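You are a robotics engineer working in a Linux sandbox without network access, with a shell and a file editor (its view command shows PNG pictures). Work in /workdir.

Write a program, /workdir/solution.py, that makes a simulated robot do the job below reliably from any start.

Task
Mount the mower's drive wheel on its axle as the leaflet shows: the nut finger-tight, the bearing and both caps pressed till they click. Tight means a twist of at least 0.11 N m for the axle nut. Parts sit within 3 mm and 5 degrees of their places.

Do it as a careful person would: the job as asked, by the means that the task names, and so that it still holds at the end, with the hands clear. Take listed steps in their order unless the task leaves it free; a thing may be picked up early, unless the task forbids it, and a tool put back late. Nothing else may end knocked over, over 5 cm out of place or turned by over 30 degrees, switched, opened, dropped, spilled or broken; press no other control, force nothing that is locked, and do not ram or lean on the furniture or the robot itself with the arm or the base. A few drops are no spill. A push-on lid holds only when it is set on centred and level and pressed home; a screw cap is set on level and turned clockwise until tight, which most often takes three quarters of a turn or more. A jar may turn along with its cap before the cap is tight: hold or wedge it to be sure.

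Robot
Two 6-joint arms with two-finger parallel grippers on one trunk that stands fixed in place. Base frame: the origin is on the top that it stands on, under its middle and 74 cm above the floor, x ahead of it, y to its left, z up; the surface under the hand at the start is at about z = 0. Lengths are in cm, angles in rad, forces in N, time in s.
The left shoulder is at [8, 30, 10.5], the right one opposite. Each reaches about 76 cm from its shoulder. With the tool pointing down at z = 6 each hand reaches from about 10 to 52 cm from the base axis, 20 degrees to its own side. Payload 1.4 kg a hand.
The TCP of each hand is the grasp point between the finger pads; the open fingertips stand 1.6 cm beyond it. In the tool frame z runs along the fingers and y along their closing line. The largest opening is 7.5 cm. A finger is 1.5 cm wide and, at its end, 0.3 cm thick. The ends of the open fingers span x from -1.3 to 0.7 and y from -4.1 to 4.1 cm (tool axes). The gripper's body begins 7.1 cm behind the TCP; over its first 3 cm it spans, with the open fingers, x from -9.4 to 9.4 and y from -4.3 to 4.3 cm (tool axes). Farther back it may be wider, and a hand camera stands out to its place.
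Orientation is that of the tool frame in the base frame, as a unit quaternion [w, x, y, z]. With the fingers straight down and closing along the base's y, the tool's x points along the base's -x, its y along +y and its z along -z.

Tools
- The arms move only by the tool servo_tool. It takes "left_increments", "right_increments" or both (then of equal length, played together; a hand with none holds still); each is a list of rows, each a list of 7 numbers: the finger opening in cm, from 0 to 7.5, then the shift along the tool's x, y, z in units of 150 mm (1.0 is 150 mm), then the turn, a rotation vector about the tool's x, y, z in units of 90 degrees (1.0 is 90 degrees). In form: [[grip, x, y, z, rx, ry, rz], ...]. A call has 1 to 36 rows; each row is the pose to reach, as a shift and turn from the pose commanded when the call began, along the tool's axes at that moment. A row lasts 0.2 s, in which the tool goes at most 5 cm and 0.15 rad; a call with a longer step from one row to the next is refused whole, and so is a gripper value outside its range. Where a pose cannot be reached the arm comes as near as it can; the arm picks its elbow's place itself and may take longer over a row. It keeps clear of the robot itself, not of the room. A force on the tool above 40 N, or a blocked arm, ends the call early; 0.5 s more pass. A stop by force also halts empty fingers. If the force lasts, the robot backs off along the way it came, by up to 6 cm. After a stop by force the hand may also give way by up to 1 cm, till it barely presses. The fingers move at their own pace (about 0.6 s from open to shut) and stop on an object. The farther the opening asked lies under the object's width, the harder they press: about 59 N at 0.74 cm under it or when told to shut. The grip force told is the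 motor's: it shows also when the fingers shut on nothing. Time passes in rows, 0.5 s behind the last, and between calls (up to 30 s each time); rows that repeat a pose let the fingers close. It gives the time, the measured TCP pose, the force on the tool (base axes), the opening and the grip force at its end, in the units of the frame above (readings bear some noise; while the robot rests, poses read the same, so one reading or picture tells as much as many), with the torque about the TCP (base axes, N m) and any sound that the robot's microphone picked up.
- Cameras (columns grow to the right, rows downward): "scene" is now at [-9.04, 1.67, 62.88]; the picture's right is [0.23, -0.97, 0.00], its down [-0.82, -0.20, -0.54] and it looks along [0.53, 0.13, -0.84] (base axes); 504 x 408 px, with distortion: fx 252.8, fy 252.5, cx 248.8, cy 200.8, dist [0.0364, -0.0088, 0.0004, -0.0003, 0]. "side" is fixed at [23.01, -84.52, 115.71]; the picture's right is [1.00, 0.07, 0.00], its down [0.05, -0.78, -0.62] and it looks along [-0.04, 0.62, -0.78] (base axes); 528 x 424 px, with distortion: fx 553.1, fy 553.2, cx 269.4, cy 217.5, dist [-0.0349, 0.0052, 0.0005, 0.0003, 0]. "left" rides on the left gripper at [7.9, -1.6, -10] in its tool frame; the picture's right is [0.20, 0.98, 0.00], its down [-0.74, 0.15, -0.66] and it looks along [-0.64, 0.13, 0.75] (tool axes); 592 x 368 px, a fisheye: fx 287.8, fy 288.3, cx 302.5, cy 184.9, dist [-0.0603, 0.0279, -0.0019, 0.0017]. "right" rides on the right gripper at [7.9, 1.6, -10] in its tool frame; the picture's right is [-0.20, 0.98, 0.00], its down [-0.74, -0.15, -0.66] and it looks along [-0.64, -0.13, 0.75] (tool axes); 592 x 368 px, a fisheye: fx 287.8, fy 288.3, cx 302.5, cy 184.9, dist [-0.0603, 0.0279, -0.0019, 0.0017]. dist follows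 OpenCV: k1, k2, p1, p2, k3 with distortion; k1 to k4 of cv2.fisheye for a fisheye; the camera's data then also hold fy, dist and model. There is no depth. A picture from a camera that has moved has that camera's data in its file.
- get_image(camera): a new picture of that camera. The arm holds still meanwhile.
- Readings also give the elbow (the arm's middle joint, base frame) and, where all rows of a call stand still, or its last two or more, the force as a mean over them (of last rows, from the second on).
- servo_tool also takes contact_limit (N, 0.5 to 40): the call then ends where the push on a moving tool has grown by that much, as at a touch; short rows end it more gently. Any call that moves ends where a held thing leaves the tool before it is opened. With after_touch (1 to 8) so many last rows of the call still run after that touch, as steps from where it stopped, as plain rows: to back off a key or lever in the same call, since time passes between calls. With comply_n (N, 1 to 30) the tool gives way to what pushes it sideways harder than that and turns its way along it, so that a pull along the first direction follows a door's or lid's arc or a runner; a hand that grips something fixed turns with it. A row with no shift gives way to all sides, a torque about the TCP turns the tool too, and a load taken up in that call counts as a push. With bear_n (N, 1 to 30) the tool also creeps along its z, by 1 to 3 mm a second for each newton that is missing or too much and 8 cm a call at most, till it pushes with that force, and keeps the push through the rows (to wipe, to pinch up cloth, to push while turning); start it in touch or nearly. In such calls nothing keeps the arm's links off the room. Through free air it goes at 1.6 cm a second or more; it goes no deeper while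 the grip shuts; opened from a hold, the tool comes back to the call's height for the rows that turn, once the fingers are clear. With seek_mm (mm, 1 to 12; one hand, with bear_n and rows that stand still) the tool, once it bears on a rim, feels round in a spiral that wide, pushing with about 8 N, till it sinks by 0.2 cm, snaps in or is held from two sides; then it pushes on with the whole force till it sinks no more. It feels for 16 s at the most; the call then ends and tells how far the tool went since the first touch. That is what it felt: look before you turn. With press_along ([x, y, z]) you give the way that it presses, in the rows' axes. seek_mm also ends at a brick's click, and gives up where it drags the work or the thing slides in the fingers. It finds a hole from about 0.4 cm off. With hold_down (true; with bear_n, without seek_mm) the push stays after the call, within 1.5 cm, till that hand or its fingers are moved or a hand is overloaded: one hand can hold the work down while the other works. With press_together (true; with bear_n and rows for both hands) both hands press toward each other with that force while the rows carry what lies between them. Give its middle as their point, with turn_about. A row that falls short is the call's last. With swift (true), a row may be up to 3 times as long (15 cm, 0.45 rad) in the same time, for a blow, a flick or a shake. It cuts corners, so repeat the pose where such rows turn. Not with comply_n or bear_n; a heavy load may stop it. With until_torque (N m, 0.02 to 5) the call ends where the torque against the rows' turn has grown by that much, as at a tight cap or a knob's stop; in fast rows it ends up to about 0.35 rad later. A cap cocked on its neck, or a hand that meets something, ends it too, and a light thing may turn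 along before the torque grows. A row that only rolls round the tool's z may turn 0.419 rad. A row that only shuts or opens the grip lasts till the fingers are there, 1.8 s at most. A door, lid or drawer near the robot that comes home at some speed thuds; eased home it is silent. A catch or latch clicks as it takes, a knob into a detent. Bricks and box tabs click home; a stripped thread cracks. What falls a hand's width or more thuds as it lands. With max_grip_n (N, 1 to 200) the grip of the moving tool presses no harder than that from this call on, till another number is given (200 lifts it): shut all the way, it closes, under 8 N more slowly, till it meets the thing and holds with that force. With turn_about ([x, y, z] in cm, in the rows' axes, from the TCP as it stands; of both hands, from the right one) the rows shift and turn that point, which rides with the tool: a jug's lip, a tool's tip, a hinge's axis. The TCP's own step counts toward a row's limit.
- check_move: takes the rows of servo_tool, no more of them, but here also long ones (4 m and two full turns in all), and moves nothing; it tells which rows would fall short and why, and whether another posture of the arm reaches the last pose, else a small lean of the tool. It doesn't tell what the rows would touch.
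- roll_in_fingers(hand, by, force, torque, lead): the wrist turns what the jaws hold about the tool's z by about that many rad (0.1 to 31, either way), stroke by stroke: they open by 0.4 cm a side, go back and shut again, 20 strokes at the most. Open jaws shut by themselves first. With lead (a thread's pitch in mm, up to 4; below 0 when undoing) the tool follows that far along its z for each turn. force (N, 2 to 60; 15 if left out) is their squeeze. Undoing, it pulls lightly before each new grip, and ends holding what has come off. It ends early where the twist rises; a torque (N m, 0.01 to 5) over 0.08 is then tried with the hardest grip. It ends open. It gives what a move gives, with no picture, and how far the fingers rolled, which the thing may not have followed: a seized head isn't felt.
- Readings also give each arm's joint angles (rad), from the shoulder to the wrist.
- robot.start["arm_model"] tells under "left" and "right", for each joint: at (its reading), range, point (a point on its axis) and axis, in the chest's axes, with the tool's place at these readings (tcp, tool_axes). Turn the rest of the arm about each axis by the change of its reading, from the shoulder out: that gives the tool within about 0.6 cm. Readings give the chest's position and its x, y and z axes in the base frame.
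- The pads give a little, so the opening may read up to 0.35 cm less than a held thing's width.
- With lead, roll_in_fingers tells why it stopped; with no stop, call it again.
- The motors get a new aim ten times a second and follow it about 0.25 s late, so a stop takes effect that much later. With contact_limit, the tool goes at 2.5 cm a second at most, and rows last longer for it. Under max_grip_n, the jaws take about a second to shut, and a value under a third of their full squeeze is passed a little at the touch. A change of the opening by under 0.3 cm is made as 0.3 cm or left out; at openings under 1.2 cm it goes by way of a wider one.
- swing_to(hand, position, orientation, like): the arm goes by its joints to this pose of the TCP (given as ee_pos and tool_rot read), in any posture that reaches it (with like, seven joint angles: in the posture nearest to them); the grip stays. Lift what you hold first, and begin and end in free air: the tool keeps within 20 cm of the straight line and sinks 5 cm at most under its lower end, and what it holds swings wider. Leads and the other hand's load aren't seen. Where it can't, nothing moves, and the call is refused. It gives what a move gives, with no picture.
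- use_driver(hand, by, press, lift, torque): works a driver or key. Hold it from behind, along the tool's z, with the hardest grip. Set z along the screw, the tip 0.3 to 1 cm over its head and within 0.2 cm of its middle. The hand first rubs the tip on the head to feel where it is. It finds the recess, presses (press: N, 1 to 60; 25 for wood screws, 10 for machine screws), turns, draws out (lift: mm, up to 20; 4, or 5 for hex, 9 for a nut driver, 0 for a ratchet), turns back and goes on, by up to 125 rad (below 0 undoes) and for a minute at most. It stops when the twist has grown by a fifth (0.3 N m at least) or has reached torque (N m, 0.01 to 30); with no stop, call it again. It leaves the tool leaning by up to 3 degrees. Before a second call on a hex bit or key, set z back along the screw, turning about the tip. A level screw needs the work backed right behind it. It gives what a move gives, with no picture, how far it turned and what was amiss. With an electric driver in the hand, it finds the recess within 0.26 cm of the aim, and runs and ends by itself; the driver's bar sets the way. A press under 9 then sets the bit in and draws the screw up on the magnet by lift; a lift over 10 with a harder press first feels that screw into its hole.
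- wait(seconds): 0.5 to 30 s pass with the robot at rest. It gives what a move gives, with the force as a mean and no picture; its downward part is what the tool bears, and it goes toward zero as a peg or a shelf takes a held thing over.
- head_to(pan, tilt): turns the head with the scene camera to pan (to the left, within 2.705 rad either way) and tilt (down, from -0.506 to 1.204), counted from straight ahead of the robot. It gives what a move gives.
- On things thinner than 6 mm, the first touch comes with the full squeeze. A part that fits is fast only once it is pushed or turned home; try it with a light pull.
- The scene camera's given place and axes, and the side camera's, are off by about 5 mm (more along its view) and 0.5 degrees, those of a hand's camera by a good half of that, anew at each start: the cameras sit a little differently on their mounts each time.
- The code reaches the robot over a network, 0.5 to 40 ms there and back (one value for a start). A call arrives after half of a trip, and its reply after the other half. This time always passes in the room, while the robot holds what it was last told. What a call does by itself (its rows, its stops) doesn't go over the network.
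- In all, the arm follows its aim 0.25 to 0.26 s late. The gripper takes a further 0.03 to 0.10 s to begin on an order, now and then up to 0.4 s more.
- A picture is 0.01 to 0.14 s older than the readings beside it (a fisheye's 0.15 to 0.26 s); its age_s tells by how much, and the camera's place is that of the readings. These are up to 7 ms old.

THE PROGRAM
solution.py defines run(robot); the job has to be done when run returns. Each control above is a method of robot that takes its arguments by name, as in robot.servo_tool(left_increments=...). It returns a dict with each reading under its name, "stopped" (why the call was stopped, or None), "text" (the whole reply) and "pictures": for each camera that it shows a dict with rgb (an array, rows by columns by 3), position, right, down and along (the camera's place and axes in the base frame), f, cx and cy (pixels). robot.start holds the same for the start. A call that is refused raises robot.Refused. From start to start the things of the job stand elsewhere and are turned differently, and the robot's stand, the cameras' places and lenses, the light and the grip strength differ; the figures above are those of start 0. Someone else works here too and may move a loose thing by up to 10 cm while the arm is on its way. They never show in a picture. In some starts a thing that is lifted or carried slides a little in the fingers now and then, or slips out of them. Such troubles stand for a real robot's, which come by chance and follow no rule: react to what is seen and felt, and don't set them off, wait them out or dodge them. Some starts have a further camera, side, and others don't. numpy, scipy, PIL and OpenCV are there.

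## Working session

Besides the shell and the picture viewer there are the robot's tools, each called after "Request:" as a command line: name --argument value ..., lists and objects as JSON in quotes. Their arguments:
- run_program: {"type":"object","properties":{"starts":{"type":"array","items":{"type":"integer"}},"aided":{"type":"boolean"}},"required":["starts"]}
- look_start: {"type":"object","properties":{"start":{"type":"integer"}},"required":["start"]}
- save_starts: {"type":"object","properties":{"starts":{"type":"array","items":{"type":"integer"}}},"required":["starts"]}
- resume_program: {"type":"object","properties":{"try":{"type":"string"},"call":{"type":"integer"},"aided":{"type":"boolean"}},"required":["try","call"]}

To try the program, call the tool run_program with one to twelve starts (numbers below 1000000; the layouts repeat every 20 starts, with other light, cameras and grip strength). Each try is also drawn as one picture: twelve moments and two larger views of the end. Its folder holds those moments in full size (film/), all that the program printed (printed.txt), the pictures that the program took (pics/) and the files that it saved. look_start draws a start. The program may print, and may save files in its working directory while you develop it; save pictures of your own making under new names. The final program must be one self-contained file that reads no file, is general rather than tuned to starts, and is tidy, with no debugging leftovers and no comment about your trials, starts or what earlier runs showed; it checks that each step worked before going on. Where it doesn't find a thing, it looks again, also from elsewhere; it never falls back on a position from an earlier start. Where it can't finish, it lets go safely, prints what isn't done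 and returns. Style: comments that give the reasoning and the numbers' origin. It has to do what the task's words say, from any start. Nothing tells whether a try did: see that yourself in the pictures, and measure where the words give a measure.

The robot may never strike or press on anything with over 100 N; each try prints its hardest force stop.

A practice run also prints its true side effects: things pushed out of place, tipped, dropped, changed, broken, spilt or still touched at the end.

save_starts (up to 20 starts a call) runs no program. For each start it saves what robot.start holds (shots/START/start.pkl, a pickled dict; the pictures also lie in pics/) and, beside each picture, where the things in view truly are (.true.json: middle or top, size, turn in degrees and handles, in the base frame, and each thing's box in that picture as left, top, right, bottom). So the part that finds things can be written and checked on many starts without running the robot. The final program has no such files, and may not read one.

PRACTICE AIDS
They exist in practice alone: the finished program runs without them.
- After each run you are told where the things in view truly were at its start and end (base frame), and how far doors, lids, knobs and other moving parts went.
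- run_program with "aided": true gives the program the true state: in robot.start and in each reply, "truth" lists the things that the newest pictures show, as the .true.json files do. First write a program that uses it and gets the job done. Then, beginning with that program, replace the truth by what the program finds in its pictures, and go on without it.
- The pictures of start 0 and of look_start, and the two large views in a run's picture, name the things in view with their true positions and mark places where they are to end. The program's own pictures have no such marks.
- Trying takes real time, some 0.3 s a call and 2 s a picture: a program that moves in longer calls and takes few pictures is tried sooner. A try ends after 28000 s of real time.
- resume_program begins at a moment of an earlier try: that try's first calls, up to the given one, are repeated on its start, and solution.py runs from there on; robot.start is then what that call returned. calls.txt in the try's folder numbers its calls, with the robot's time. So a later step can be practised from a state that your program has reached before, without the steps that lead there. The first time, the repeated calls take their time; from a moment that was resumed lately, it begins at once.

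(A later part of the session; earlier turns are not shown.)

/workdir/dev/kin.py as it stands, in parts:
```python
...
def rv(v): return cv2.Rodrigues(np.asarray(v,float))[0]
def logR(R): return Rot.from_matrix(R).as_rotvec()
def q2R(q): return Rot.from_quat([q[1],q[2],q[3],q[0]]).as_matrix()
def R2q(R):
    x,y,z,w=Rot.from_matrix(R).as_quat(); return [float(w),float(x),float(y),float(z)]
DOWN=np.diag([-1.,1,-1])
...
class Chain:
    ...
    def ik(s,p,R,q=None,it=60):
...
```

```bash
cd /workdir; ls -R runs/003_start3; cat runs/003_start3/calls.txt; cut -c1-600 runs/003_start3/printed.txt | grep -v '^right_'
```

```text
runs/003_start3:
calls.txt
film
film.png
pics
printed.txt
solution.py

runs/003_start3/film:
00_0s.png
01_0s.png
02_0s.png
03_6s.png
04_6s.png
05_6s.png
06_6s.png
07_6s.png
08_6s.png
09_6s.png
10_6s.png
11_6s.png

runs/003_start3/pics:
000_left.json
000_left.png
000_right.json
000_right.png
000_scene.json
000_scene.png
000_side.json
000_side.png
005_left.json
005_left.png
009_left.json
009_left.png
1 1.1 s servo_tool
2 1.1 s check_move
3 2.2 s swing_to
4 3.7 s wait
5 3.7 s get_image
6 4.8 s head_to
7 6.3 s servo_tool
8 6.3 s get_image
/workdir/runs/003_start3 ['.link', 'solution.py', 'printed.txt', 'pics'] 3.13.15 (main, Aug  5 2026, 12:25:43) [GCC 15.3.0] 2
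['Refused', 'start']
time_s: 1.1
left_ee_pos: [39.5, 29.56, 13.0]
left_tool_rot: [-0.01, 0.0, 1.0, -0.004]
left_force: [-2.4, -0.5, -2.6]
left_mean force: [-4.53, 0.03, -2.43]
left_torque: [-0.01, 0.01, 0.03]
left_opening: 7.49
left_gripper_force: 0.1
left_joint angles: [0.007, 0.442, 0.0, 1.267, 1.454, 1.562, 0.007]
left_elbow: [19.31, 29.9, 34.41]
left joints allow a turn about the tool's z of: [2.094, -2.094]
chest position: [-0.01, -0.01, 10.5]
chest axes: [[1.0, 0.0, 0.0], [0.0, 1.0, 0.0], [0.0, 0.0, 1.0]]
head pan, tilt: [0.063, 1.04]
dict_keys(['stopped', 'text', 'time_s', 'left_ee_pos', 'left_tool_rot', 'left_force', 'left_mean force', 'left_torque', 'left_opening', 'left_gripper_force', 'left_joint angles', 'left_elbow', 'right_ee_pos', 'right_tool_rot', 'right_force', 'right_mean force', 'right_torque', 'right_opening', 'right_gripper_force', 'right_joint angles', 'right_elbow', "left joints allow a turn about the tool's z of", 'chest position', 'chest axes', 'head pan, tilt', 'truth', 'pictures'])
dict_keys([])
left hand would fall short: row 1 (row 1: joint 4 at its end (1 is at the shoulder); short by 13.2 cm and 0.0 rad; no clear posture reaches the last pose from here; it does with the tool turned by [0.0, -0.524, 0.0] rad about the base axes)
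dict_keys(['stopped', 'text', 'left hand would fall short', 'truth', 'pictures'])
time_s: 2.2
left_ee_pos: [30.16, 29.82, 13.97]
left_tool_rot: [-0.005, -0.001, 1.0, -0.002]
left_force: [3.3, -0.8, 1.4]
left_torque: [-0.01, 0.01, 0.08]
left_opening: 7.49
left_gripper_force: 0.1
left_joint angles: [0.003, 0.061, 0.0, 1.707, 1.384, 1.567, 0.005]
left_elbow: [9.6, 30.0, 36.89]
chest position: [-0.01, -0.01, 10.5]
chest axes: [[1.0, 0.0, 0.0], [0.0, 1.0, 0.0], [0.0, 0.0, 1.0]]
head pan, tilt: [0.063, 1.04]
dict_keys(['stopped', 'text', 'time_s', 'left_ee_pos', 'left_tool_rot', 'left_force', 'left_torque', 'left_opening', 'left_gripper_force', 'left_joint angles', 'left_elbow', 'right_ee_pos', 'right_tool_rot', 'right_force', 'right_torque', 'right_opening', 'right_gripper_force', 'right_joint angles', 'right_elbow', 'chest position', 'chest axes', 'head pan, tilt', 'truth', 'pictures'])
time_s: 3.7
left_ee_pos: [30.11, 29.81, 13.92]
left_tool_rot: [-0.006, -0.001, 1.0, -0.002]
left_force: [3.1, -1.1, 0.4]
left_mean force: [3.11, -0.9, 1.55]
left_torque: [-0.04, 0.03, 0.05]
left_opening: 7.49
left_gripper_force: 0.0
left_joint angles: [0.003, 0.061, 0.0, 1.709, 1.384, 1.567, 0.005]
left_elbow: [9.6, 30.0, 36.89]
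chest position: [-0.01, -0.01, 10.5]
chest axes: [[1.0, 0.0, 0.0], [0.0, 1.0, 0.0], [0.0, 0.0, 1.0]]
head pan, tilt: [0.063, 1.04]
taken
dict_keys(['stopped', 'text', 'taken', 'truth', 'pictures'])
time_s: 4.8
left_ee_pos: [30.12, 29.84, 13.91]
left_tool_rot: [-0.006, -0.001, 1.0, -0.002]
left_force: [3.2, -1.2, 1.4]
left_torque: [-0.05, 0.03, 0.03]
left_opening: 7.49
left_gripper_force: 0.0
left_joint angles: [0.003, 0.061, 0.0, 1.709, 1.384, 1.567, 0.005]
left_elbow: [9.6, 30.0, 36.89]
chest position: [-0.01, -0.01, 10.5]
chest axes: [[1.0, 0.0, 0.0], [0.0, 1.0, 0.0], [0.0, 0.0, 1.0]]
head pan, tilt: [0.3, 0.901]
dict_keys([])
time_s: 6.3
left_ee_pos: [30.1, 29.89, 13.95]
left_tool_rot: [-0.003, -0.001, 1.0, -0.002]
left_force: [0.9, -0.3, -0.1]
left_mean force: [1.5, -1.04, 0.82]
left_torque: [-0.02, 0.01, 0.05]
left_opening: 0.0
left_gripper_force: 38.9
left_joint angles: [0.002, 0.052, 0.0, 1.714, 1.379, 1.567, 0.003]
left_elbow: [9.39, 30.0, 36.91]
left joints allow a turn about the tool's z of: [2.094, -2.094]
chest position: [-0.01, -0.01, 10.5]
chest axes: [[1.0, 0.0, 0.0], [0.0, 1.0, 0.0], [0.0, 0.0, 1.0]]
head pan, tilt: [0.3, 0.901]
dict_keys([])
[{'name': 'dust shield', 'centre': [35.9, -6.4, 0.8], 'size': [14.3, 14.4, 1.6], 'yaw': 139.0, 'tilt': 0, 'foot_top_z': [0.0, 1.6]}, {'name': 'pinion gear', 'centre': [20.0, -0.7, 0.7], 'size': [2.5, 2.6, 1.4], 'yaw': 26.0, 'tilt': 0, 'foot_top_z': [0.0, 1.4]}, {'name': 'drive wheel', 'centre': [37.2, 36.6, 2.2], 'size': [19.8, 19.8, 4.4], 'yaw': 100.0, 'tilt': 0, 'foot_top_z': [0.0, 4.4]}, {'name': 'pinion cap', 'centre': [25.2, 10.6, 0.5], 'size': [1.9, 1.9, 1.0], 'yaw': 125.0, 'tilt': 0, 'foot_top_z': [0.0, 1.0]}, {'name': 'wheel bearing', 'centre': [27.0, -22.4, 0.6], 'size': [3.1, 3.1, 1.
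```

View /workdir/runs/003_start3/film.png

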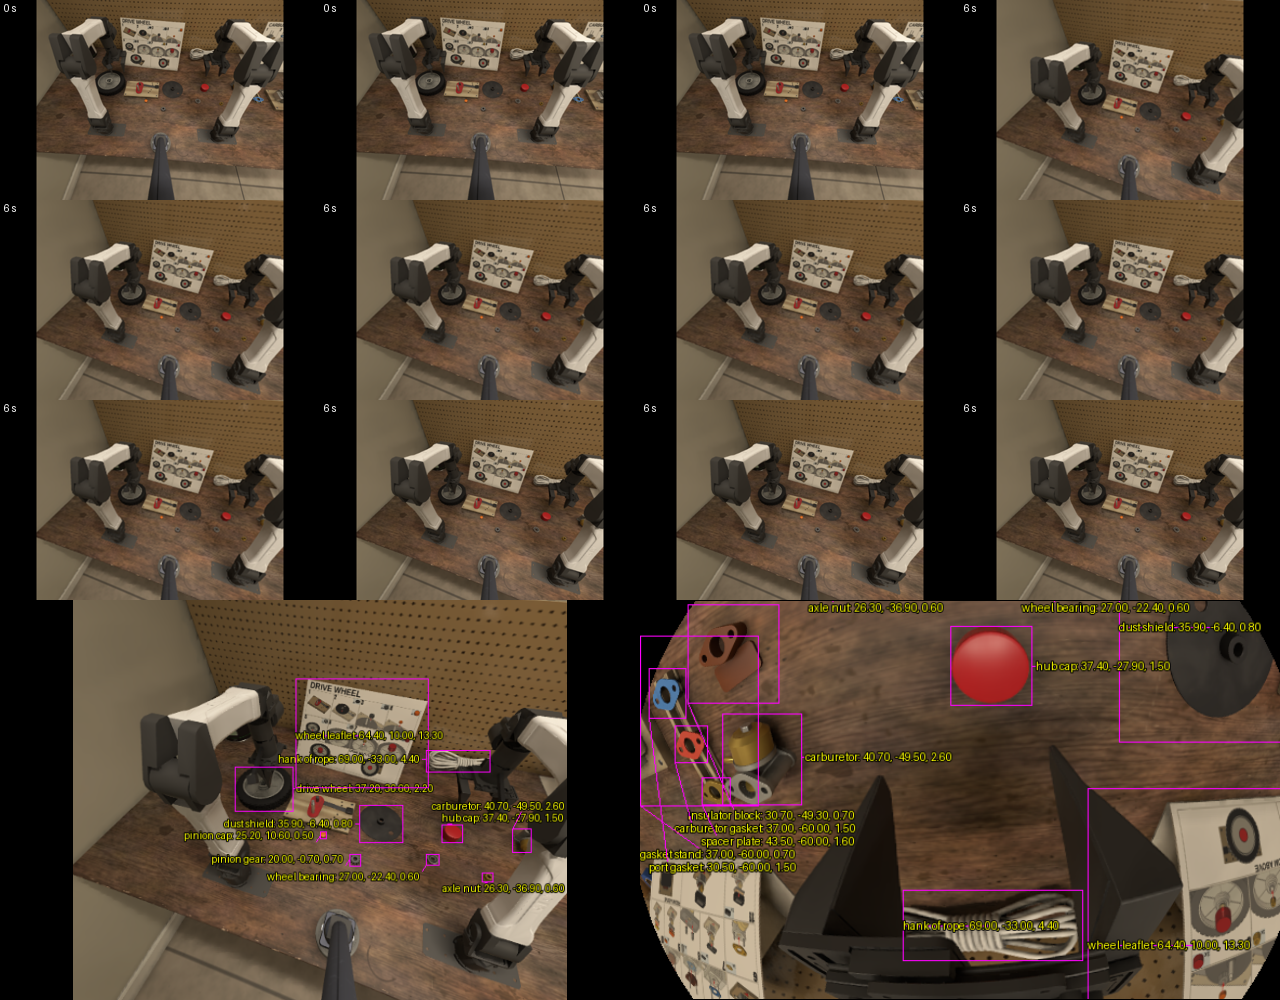

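```bash
cd /workdir; cat > dev/ex.py <<'EOF'
import sys, pickle, numpy as np, cv2
sys.path.insert(0,'/workdir/dev')
from kin import *
class Bot:
    def __init__(s,robot):
        s.r=robot; s.last=robot.start; s.shots=[]
        st=pickle.load(open('/workdir/shots/0/start.pkl','rb')) if 'arm_model' not in robot.start else robot.start
        s.ch={h:Chain(st,h) for h in ('left','right')}
        s.cmd={h:s.pose(h) for h in ('left','right')}
        s.grip={h:7.5 for h in ('left','right')}
        s.f=open('log.txt','w')
    def log(s,*a): print(*a,file=s.f,flush=True)
    def pose(s,h): return np.array(s.last[h+'_ee_pos']),q2R(s.last[h+'_tool_rot'])
    def note(s,h,what):
        r=s.last; p,R=s.pose(h)
        s.log(f"{r['time_s']:6.1f} {h} {what} p={p} err={np.round(p-s.cmd[h][0],2)} aerr={np.round(np.degrees(logR(R@s.cmd[h][1].T)),1)} F={r.get(h+'_mean force',r[h+'_force'])} T={r[h+'_torque']} op={r[h+'_opening']} gf={r[h+'_gripper_force']} stop={r['stopped']}", [ (k,v) for k,v in r.items() if not k.startswith(('left_','right_','chest','head','time','text','truth','pict','stopped','left joints','right joints','arm_m'))])
    def swing(s,h,p,R):
        s.last=s.r.swing_to(hand=h,position=[float(x) for x in p],orientation=R2q(R)); s.cmd[h]=(np.array(p,float),R); s.note(h,'swing')
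    def move(s,h,p=None,R=None,grip=None,step=3,astep=.12,hold=0,**kw):
        p0,R0=s.cmd[h]; p=p0 if p is None else np.array(p,float); R=R0 if R is None else R
        if grip is not None: s.grip[h]=grip
        d=R0.T@(p-p0); w=logR(R0.T@R)
        n=max(1,int(np.ceil(max(np.linalg.norm(d)/step,np.linalg.norm(w)/astep))))
        n=min(n,36-hold)
        rows=[[s.grip[h],*(d*k/n/15),*(w*k/n/(np.pi/2))] for k in list(range(1,n+1))+[n]*hold]
        rows=[[float(x) for x in r] for r in rows]
        s.last=s.r.servo_tool(**{h+'_increments':rows},**kw); s.cmd[h]=(p,R); s.note(h,f'move {kw}')
        if s.last['stopped'] or 'bear_n' in kw: s.cmd[h]=s.pose(h)
        return s.last
    def shot(s,cam,tag=''):
        r=s.r.get_image(camera=cam); pic=r['pictures'][cam]
        s.shots.append(dict(cam=cam,tag=tag,pic=pic,last={k:v for k,v in s.last.items() if k not in('pictures','text')},truth=r.get('truth')))
        cv2.imwrite(f'shot_{len(s.shots)-1:02d}_{tag}.png',pic['rgb'][...,::-1])
        pickle.dump(s.shots,open('shots.pkl','wb'))
        return pic
    def truth(s,name):
        return [t for t in s.last['truth'] if t['name']==name][0]
EOF
cat > solution.py <<'EOF'
import sys
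sys.path.insert(0,'/workdir/dev')
from ex import *
def run(robot):
    b=Bot(robot); D=np.radians
    def go(h,p,yaw,pitch,tag):
        R=rv([0,0,D(yaw)])@rv([0,-D(pitch),0])@DOWN
        q,e,a=b.ch[h].ik(np.array(p,float),R)
        if e>.3: b.log('unreach',tag,e,a); return
        try: b.swing(h,p,R)
        except robot.Refused as ex: b.log('refused',tag,ex); return
        b.last=robot.wait(seconds=.5)
        b.shot(h,tag)
    b.move('left',grip=7.5)
    go('left',[48,22,18],-5,30,'leaf1')
    go('left',[48,10,18],-5,30,'leaf2')
    go('left',[47,0,18],-5,30,'leaf3')
    go('left',[47,20,12],-5,25,'leaf4')
    go('left',[46,6,12],-5,25,'leaf5')
    go('left',[36,15,14],0,0,'fix1')
    go('left',[36,15,13],-60,0,'fix2')
    go('left',[36,15,13],-120,0,'fix3')
    go('left',[36,15,13],60,0,'fix4')
    go('left',[31,15,13],0,20,'fix5')
    go('left',[27,15,8],0,25,'fix6')
    go('left',[30,15,14],0,10,'up')
    go('left',[37.2,36.6,12],0,0,'wheel1')
    go('left',[37.2,36.6,8],0,0,'wheel2')
    go('left',[42,36.6,8],0,0,'wheel3')
    go('left',[25.2,10.6,12],0,0,'pcap0')
    go('left',[25.2,10.6,3.5],0,0,'pcap')
    go('left',[25.2,20,13],0,0,'up')
    go('right',[37.4,-27.9,5.5],0,0,'hub')
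    go('right',[37.4,-27.9,12],0,0,'hub0')
    go('right',[26.3,-36.9,8],0,0,'nut0')
    go('right',[26.3,-36.9,3.5],0,0,'nut')
    go('right',[27,-22.4,3.5],0,0,'bear')
    go('right',[35.9,-6.4,10],0,0,'shield0')
    go('right',[35.9,-6.4,5],0,0,'shield')
    go('right',[20,-0.7,8],0,0,'gear0')
    go('right',[20,-0.7,3.5],0,0,'gear')
    go('right',[25,-10,12],0,0,'up')
EOF
```

```text
(no output)
```

Request:
run_program --starts '[3]' --aided true

```text
start 3: the program ran to its end; ended at 58 s after 85 calls; force stops 0; side effects: none; picture: runs/004_start3/film.png
truly, at the start (base frame, cm): dust shield middle [35.9, -6.4, 0.8], turned 139.0 degrees; pinion gear middle [20.0, -0.7, 0.7], turned 26.0 degrees; drive wheel middle [37.2, 36.6, 2.2], turned 100.0 degrees; pinion cap middle [25.2, 10.6, 0.5], turned 125.0 degrees; wheel bearing middle [27.0, -22.4, 0.6], turned -172.0 degrees; axle nut middle [26.3, -36.9, 0.6], turned 123.0 degrees; hub cap middle [37.4, -27.9, 1.5], turned 105.0 degrees; carburetor middle [40.7, -49.5, 2.6], turned -102.0 degrees; insulator block middle [30.7, -49.3, 0.7], turned -82.0 degrees; hank of rope middle [69.0, -33.0, 4.4], turned -84.0 degrees; wheel leaflet middle [64.4, 10.0, 13.3], turned -95.0 degrees; carburetor gasket middle [37.0, -60.0, 1.5], turned -90.0 degrees; spacer plate middle [43.5, -60.0, 1.6], turned -90.0 degrees; gasket stand middle [37.0, -60.0, 0.7], turned -90.0 degrees; port gasket middle [30.5, -60.0, 1.5], turned -90.0 degrees; paint can middle [66.0, 64.0, 7.9], turned -70.0 degrees
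truly, at the end (base frame, cm): dust shield middle [35.9, -6.4, 0.8], turned 139.0 degrees; pinion gear middle [20.0, -0.7, 0.7], turned 26.0 degrees; drive wheel middle [37.2, 36.6, 2.2], turned 100.0 degrees; pinion cap middle [25.2, 10.6, 0.5], turned 125.0 degrees; wheel bearing middle [27.0, -22.4, 0.6], turned -172.0 degrees; axle nut middle [26.3, -36.9, 0.6], turned 123.0 degrees; hub cap middle [37.4, -27.9, 1.5], turned 105.0 degrees; wheel leaflet middle [64.4, 10.0, 13.3], turned -95.0 degrees; insulator block middle [30.7, -49.3, 0.7], turned -82.0 degrees; carburetor middle [40.7, -49.5, 2.6], turned -102.0 degrees
```

```bash
cd /workdir; cut -c1-170 runs/004_start3/log.txt; cat > dev/mont.py <<'EOF'
import sys, cv2, numpy as np
def mont(files,out,cols=2,scale=1.0,rot=False,crop=None,gain=1.0):
    ims=[]
    for f in files:
        im=cv2.imread(f) if isinstance(f,str) else f
        if crop: im=im[crop[1]:crop[3],crop[0]:crop[2]]
        if rot: im=im[::-1,::-1]
        im=np.clip(im.astype(np.float32)*gain,0,255).astype(np.uint8)
        im=cv2.resize(im,None,fx=scale,fy=scale,interpolation=cv2.INTER_CUBIC)
        if isinstance(f,str): cv2.putText(im,f.split('/')[-1][:-4],(3,14),0,.5,(0,255,255),1)
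        ims.append(im)
    h=max(i.shape[0] for i in ims); w=max(i.shape[1] for i in ims)
    rows=(len(ims)+cols-1)//cols
    W=np.zeros((rows*h,cols*w,3),np.uint8)
    for k,i in enumerate(ims): W[k//cols*h:k//cols*h+i.shape[0],k%cols*w:k%cols*w+i.shape[1]]=i
    cv2.imwrite(out,W)
if __name__=='__main__':
    import argparse
    a=argparse.ArgumentParser(); a.add_argument('f',nargs='+'); a.add_argument('-o',default='/tmp/a.png'); a.add_argument('-c',type=int,default=2); a.add_argument('-s',type=float,default=1); a.add_argument('-r',action='store_true'); a.add_argument('-g',type=float,default=1); a.add_argument('--crop',type=lambda s:[int(x) for x in s.split(',')])
    a=a.parse_args(); mont(a.f,a.o,a.c,a.s,a.r,a.crop,a.g)
EOF
python3 dev/mont.py runs/004_start3/shot_0[0-3]*.png -r -s 1.6 -g 1.5
```

```text
   0.8 left move {} p=[39.6  29.53 11.57] err=[ 0.   -0.03  0.  ] aerr=[0. 0. 0.] F=[0.18, -0.24, -0.31] T=[-0.03, 0.03, -0.01] op=7.49 gf=0.0 stop=None []
   1.6 left swing p=[47.95 22.   17.44] err=[-0.05  0.   -0.56] aerr=[ 0.2  0.9 -0.3] F=[-6.2, 1.5, -4.0] T=[-0.06, -0.04, -0.07] op=7.49 gf=0.1 stop=None []
   3.5 left swing p=[47.91 10.   18.18] err=[-0.09  0.    0.18] aerr=[-0.2  0.1 -0.4] F=[-7.6, 4.5, -4.8] T=[-0.06, -0.02, -0.09] op=7.49 gf=0.0 stop=None []
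   5.7 left swing p=[46.73  0.14 18.7 ] err=[-0.27  0.14  0.7 ] aerr=[-1.  -0.6 -0.5] F=[-0.3, 0.8, 1.6] T=[0.0, 0.04, -0.07] op=7.49 gf=0.2 stop=None []
   8.2 left swing p=[46.78 20.1  11.22] err=[-0.22  0.1  -0.78] aerr=[0.8 1.2 0.2] F=[4.6, -2.1, 0.8] T=[0.08, 0.0, 0.07] op=7.49 gf=0.0 stop=None []
  10.2 left swing p=[45.73  5.86 12.18] err=[-0.27 -0.14  0.18] aerr=[-0.1 -0.1 -0.8] F=[-3.3, 0.8, -1.6] T=[-0.02, 0.03, -0.1] op=7.49 gf=0.0 stop=None []
  12.0 left swing p=[36.2  14.99 13.7 ] err=[ 0.2  -0.01 -0.3 ] aerr=[0.5 0.3 0.1] F=[3.5, -1.0, 0.3] T=[0.05, -0.01, 0.03] op=7.49 gf=0.0 stop=None []
  14.1 left swing p=[36.1  15.1  12.77] err=[ 0.1   0.1  -0.23] aerr=[0.5 0.5 0.4] F=[5.3, -2.6, 2.0] T=[0.01, 0.04, 0.05] op=7.49 gf=0.0 stop=None []
  16.2 left swing p=[36.15 15.12 12.82] err=[ 0.15  0.12 -0.18] aerr=[0.4 0.2 0.4] F=[4.0, -2.5, 2.2] T=[0.03, 0.04, 0.05] op=7.49 gf=0.0 stop=None []
  18.9 left swing p=[35.83 14.97 13.09] err=[-0.17 -0.03  0.09] aerr=[ 0.1 -0.1 -0.7] F=[-2.8, 0.6, -1.9] T=[0.02, -0.01, -0.06] op=7.49 gf=0.1 stop=None []
  21.0 left swing p=[31.12 14.88 12.92] err=[ 0.12 -0.12 -0.08] aerr=[-0.5  0.2  0.3] F=[4.6, -2.5, 2.3] T=[-0.02, 0.02, 0.04] op=7.49 gf=0.0 stop=None []
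  22.9 left swing p=[27.11 14.87  8.07] err=[ 0.11 -0.13  0.07] aerr=[-0.1  0.3 -0.1] F=[3.7, -1.5, 1.5] T=[0.03, 0.09, -0.09] op=7.49 gf=0.0 stop=None []
  25.0 left swing p=[29.82 15.04 13.95] err=[-0.18  0.04 -0.05] aerr=[ 0.1 -0.4  0. ] F=[-3.9, 1.4, -2.8] T=[0.04, -0.02, 0.06] op=7.49 gf=0.1 stop=None []
  27.2 left swing p=[37.13 36.61 12.17] err=[-0.07  0.01  0.17] aerr=[ 0.7 -0.6  0.1] F=[-7.1, -1.8, -2.5] T=[0.06, -0.07, 0.02] op=7.49 gf=0.0 stop=None []
  29.1 left swing p=[37.31 36.69  8.39] err=[0.11 0.09 0.39] aerr=[ 0.7 -0.6  0.1] F=[1.7, -0.3, 2.0] T=[0.02, 0.1, 0.03] op=7.49 gf=0.0 stop=None []
  31.0 left swing p=[41.83 36.86  8.23] err=[-0.17  0.26  0.23] aerr=[ 0.6 -0.5 -0.1] F=[-7.2, -0.3, -1.5] T=[0.05, -0.03, -0.02] op=7.49 gf=0.1 stop=None []
  33.3 left swing p=[25.51 10.42 11.84] err=[ 0.31 -0.18 -0.16] aerr=[-0.2 -0.1 -0.2] F=[5.9, -3.4, 1.2] T=[-0.06, -0.04, -0.02] op=7.49 gf=0.1 stop=None []
  35.2 left swing p=[25.43 10.41  4.43] err=[ 0.23 -0.19  0.93] aerr=[-0.1 -0.6  0. ] F=[2.1, -3.3, 7.6] T=[0.44, -0.46, 0.0] op=7.49 gf=0.1 stop=None []
  37.2 left swing p=[25.22 20.   12.8 ] err=[ 0.02  0.   -0.2 ] aerr=[ 0.5 -0.1  0.1] F=[1.0, -2.1, 0.2] T=[-0.03, -0.01, 0.05] op=7.49 gf=0.0 stop=None []
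  39.2 right swing p=[ 37.56 -27.95   5.38] err=[ 0.16 -0.05 -0.12] aerr=[0.1 0.2 0. ] F=[6.5, 0.1, -0.1] T=[-0.02, 0.06, -0.01] op=7.49 gf=0.1 stop=None []
  41.1 right swing p=[ 37.28 -27.95  11.62] err=[-0.12 -0.05 -0.38] aerr=[0.1 0.6 0. ] F=[-5.0, -0.7, -2.6] T=[0.02, -0.05, 0.0] op=7.49 gf=0.0 stop=None []
  43.2 right swing p=[ 26.48 -36.91   7.96] err=[ 0.18 -0.01 -0.04] aerr=[-0.1  0.1 -0.2] F=[4.7, -1.3, 1.4] T=[-0.01, 0.09, -0.03] op=7.49 gf=0.0 stop=None []
  45.1 right swing p=[ 26.56 -36.98   3.84] err=[ 0.26 -0.08  0.34] aerr=[-0.5 -0.7  0. ] F=[1.6, -1.2, 2.4] T=[0.02, 0.08, -0.01] op=7.49 gf=0.1 stop=None []
  47.2 right swing p=[ 26.87 -22.45   3.46] err=[-0.13 -0.05 -0.04] aerr=[ 0.5 -0.1  0.2] F=[-1.3, -1.3, -0.4] T=[0.0, 0.03, 0.03] op=7.49 gf=0.1 stop=None []
  49.6 right swing p=[35.76 -6.43 10.18] err=[-0.14 -0.03  0.18] aerr=[ 0.7 -0.1  0.3] F=[-5.0, -3.7, -1.3] T=[0.05, 0.04, 0.07] op=7.49 gf=0.0 stop=None []
  51.5 right swing p=[36.02 -6.24  5.53] err=[0.12 0.16 0.53] aerr=[ 0.9 -0.5  0.2] F=[0.3, 0.7, 1.5] T=[0.01, 0.06, -0.01] op=7.49 gf=0.0 stop=None []
  53.5 right swing p=[20.03 -0.36  7.84] err=[ 0.03  0.34 -0.16] aerr=[0.3 0.1 0.5] F=[3.7, 5.1, 1.5] T=[0.01, 0.01, 0.06] op=7.49 gf=0.1 stop=None []
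  55.3 right swing p=[19.92 -0.37  3.96] err=[-0.08  0.33  0.46] aerr=[ 1.  -0.3  0.5] F=[0.2, 0.6, 3.1] T=[-0.03, 0.06, 0.03] op=7.49 gf=0.0 stop=None []
  57.2 right swing p=[24.93 -9.85 11.8 ] err=[-0.07  0.15 -0.2 ] aerr=[ 0.1  0.1 -0.1] F=[-1.2, -0.6, -2.2] T=[0.02, -0.03, -0.06] op=7.49 gf=0.0 stop=None []
```

View /tmp/a.png

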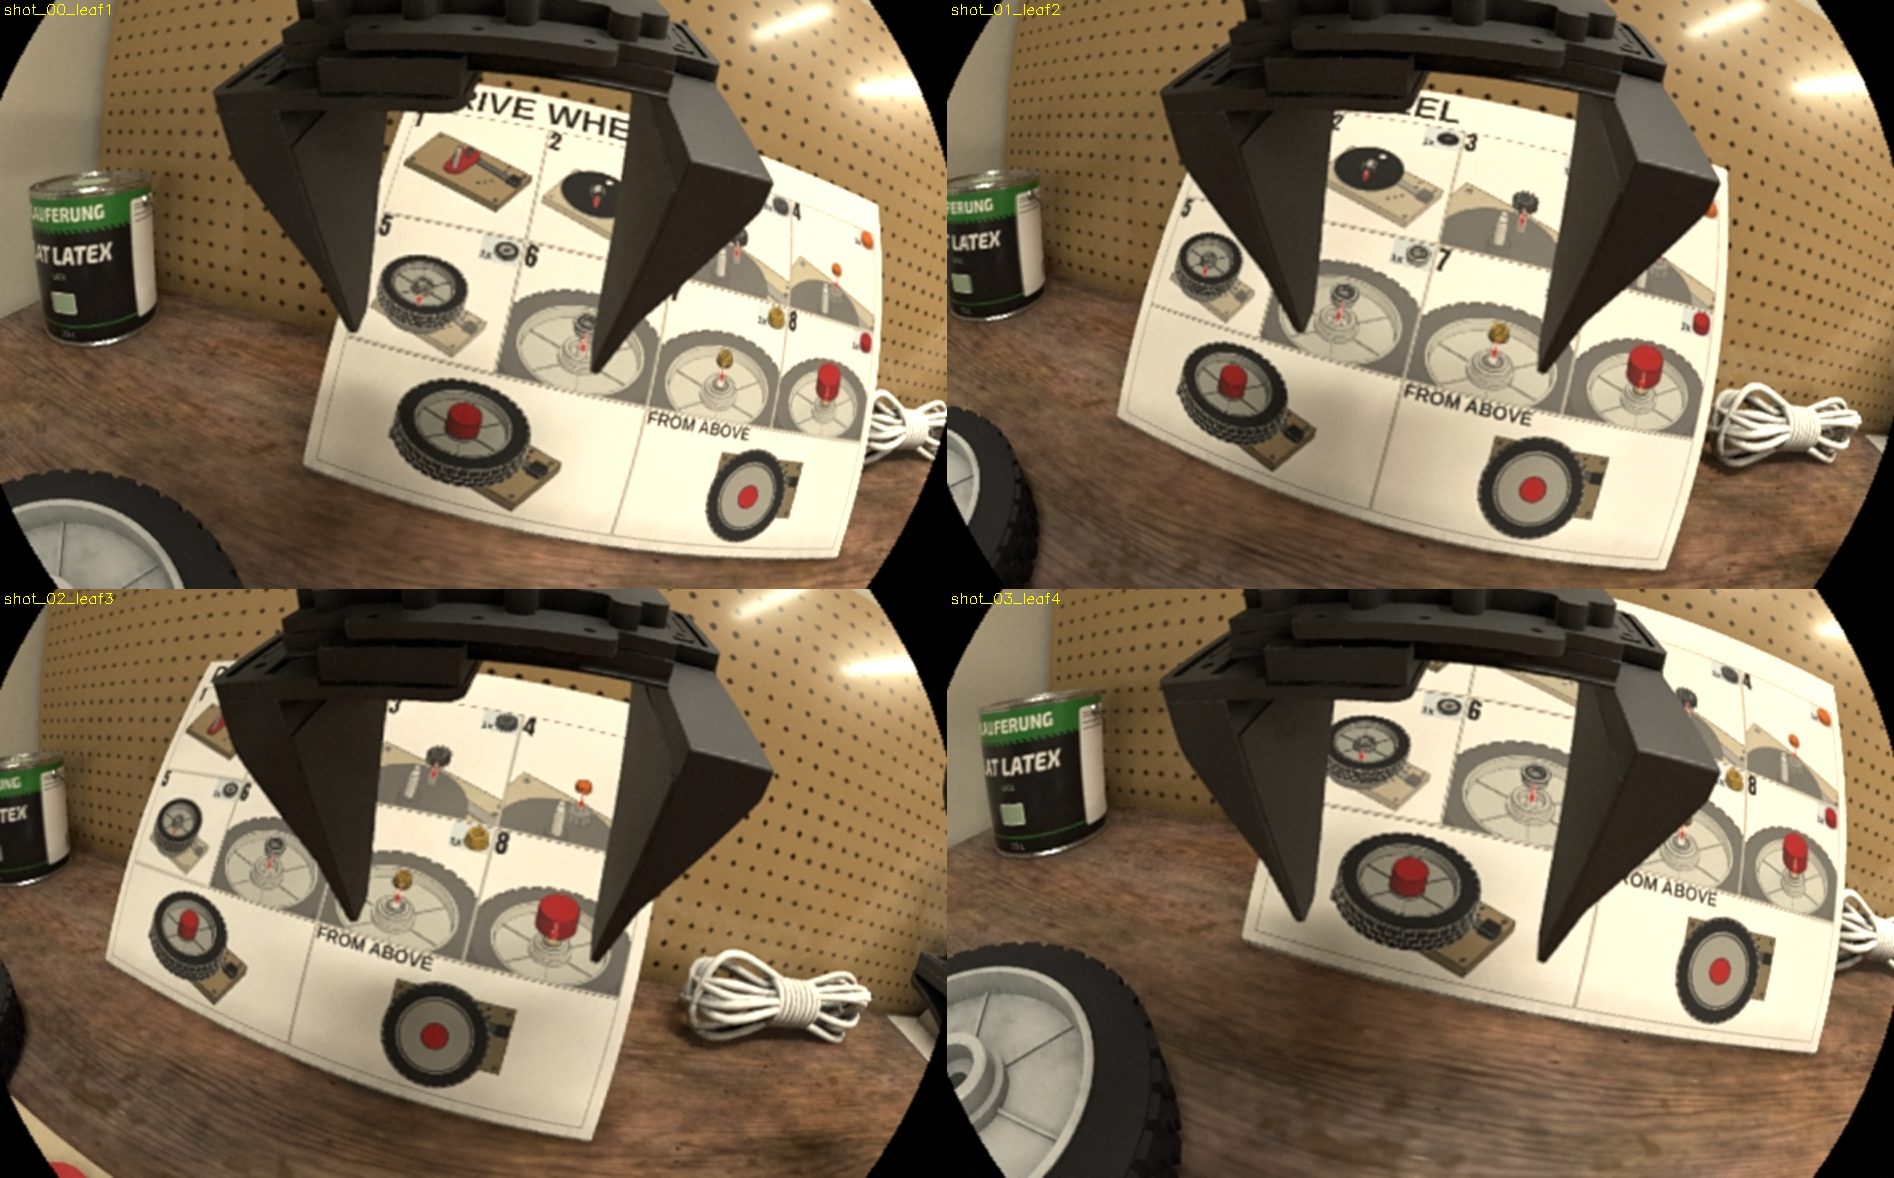

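```bash
cd /workdir; python3 dev/mont.py runs/004_start3/shot_0[5-9]*.png runs/004_start3/shot_10*.png -r -s 1.6 -g 1.3
```

```text
(no output)
```

View /tmp/a.png

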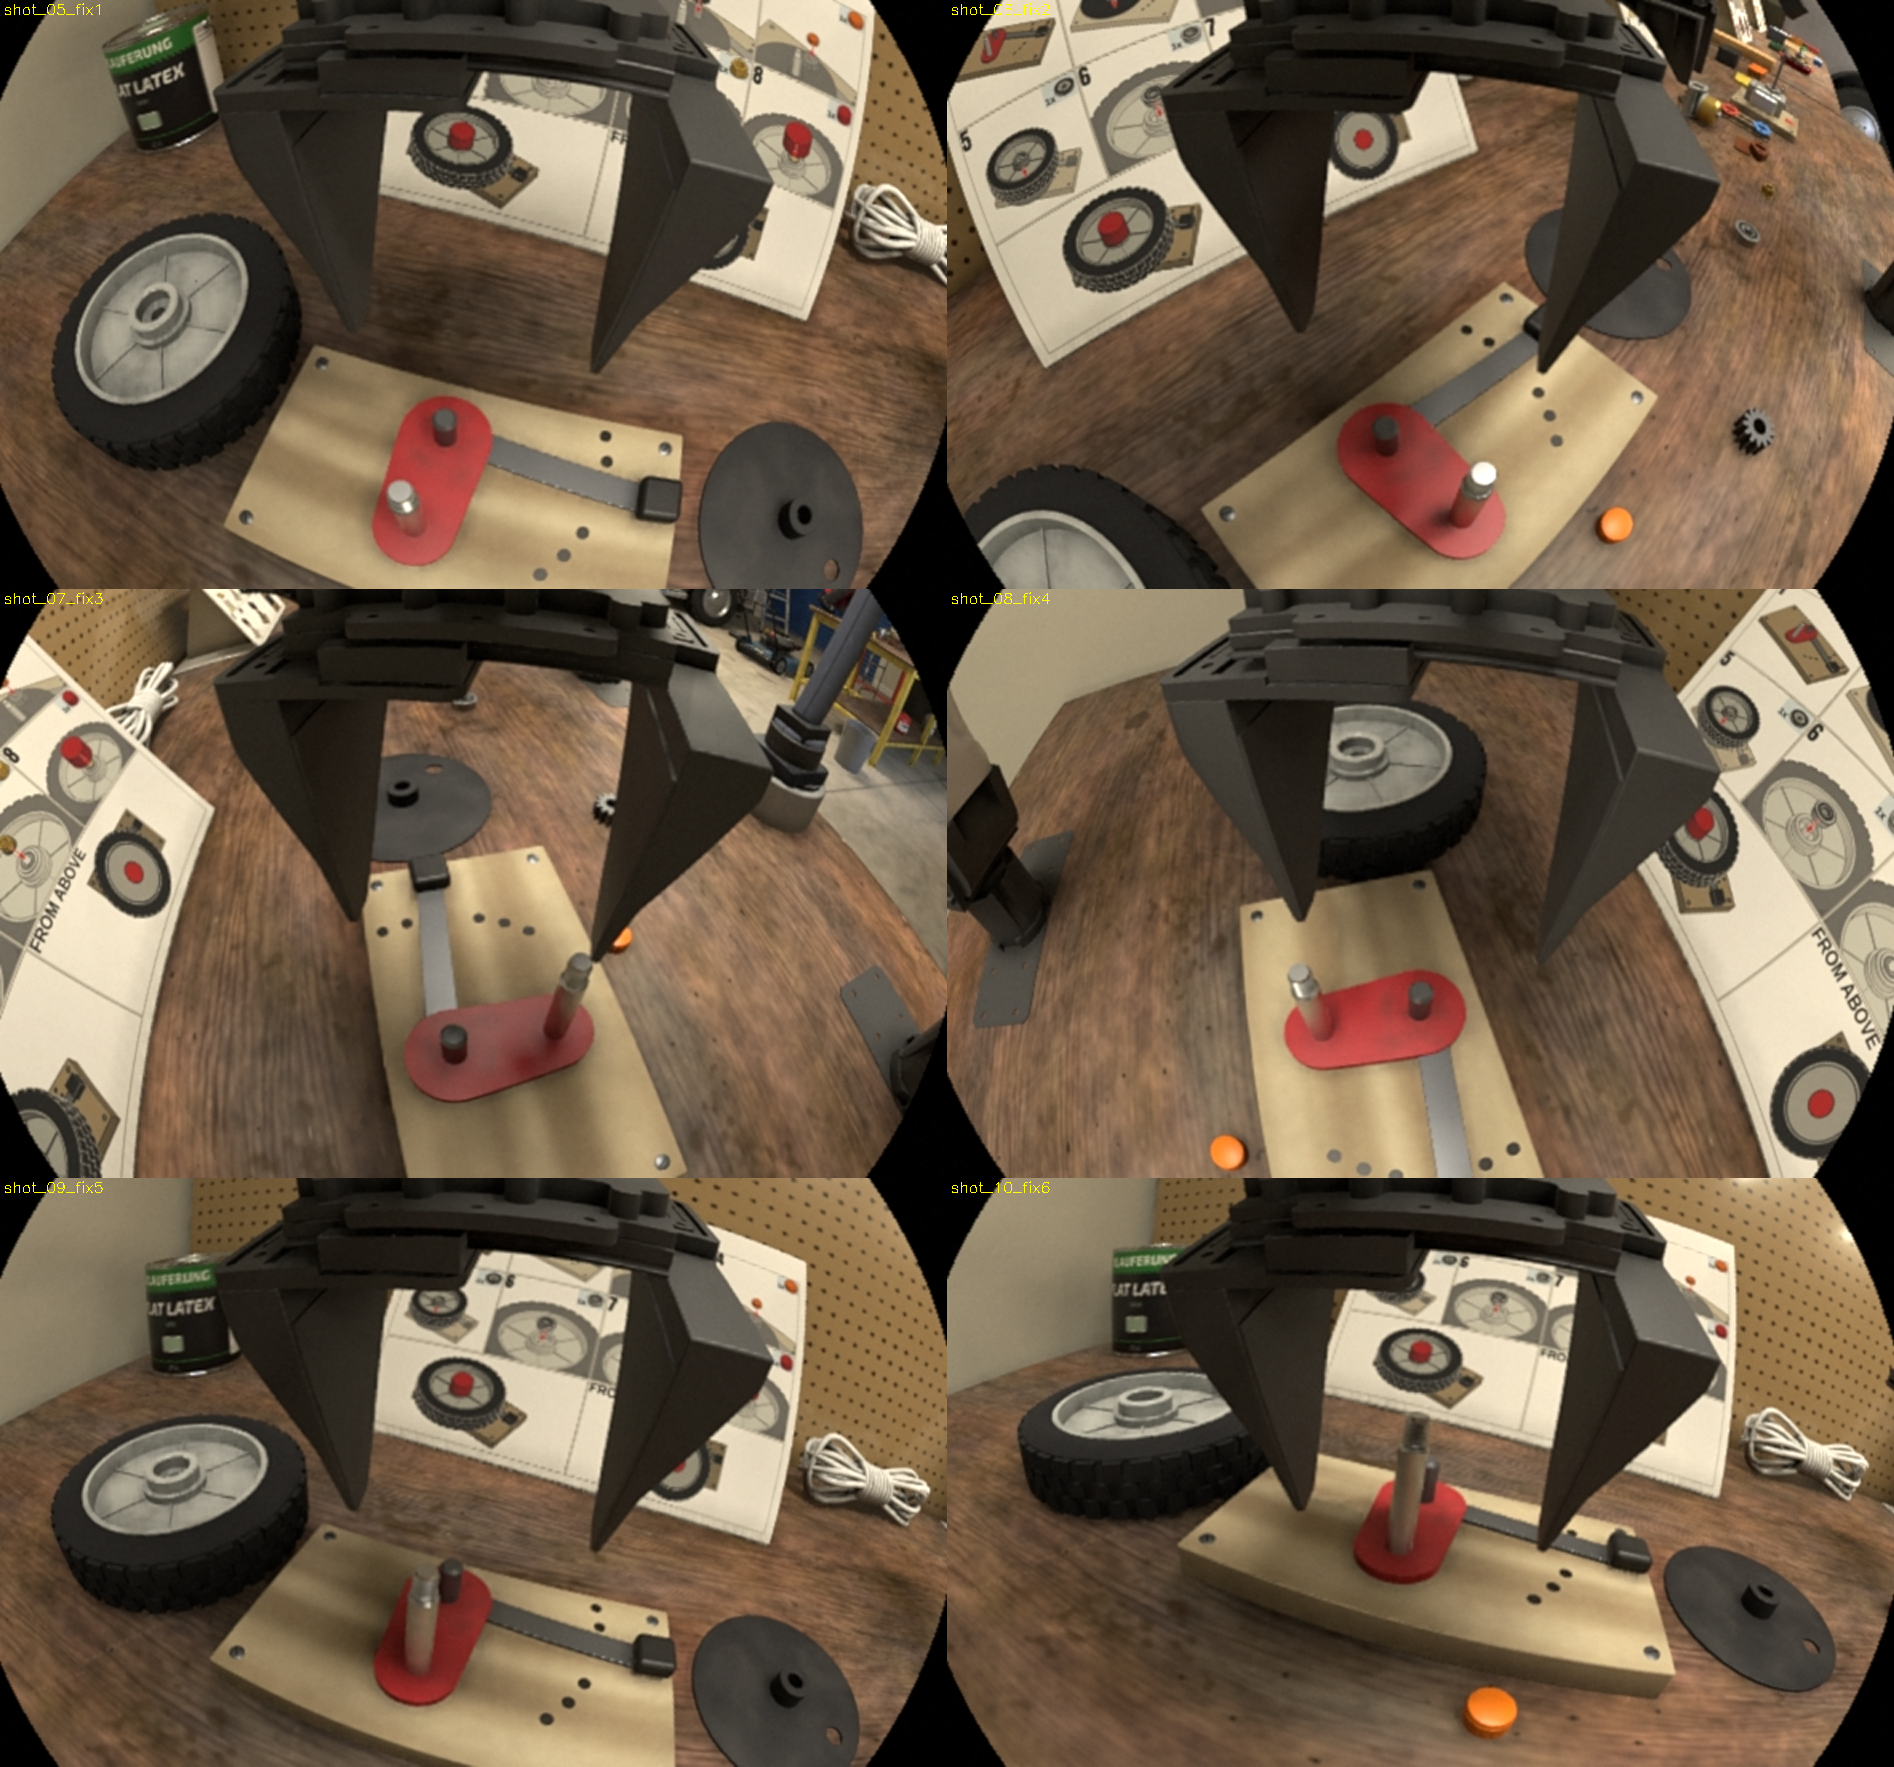

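```bash
cd /workdir; cd runs/004_start3; python3 ../../dev/mont.py shot_1[2-4]*.png shot_16* shot_18* shot_21* shot_22* shot_24* shot_26* -r -s 2 -g 1.3 -c 3 --crop 140,0,460,240
```

```text
(no output)
```

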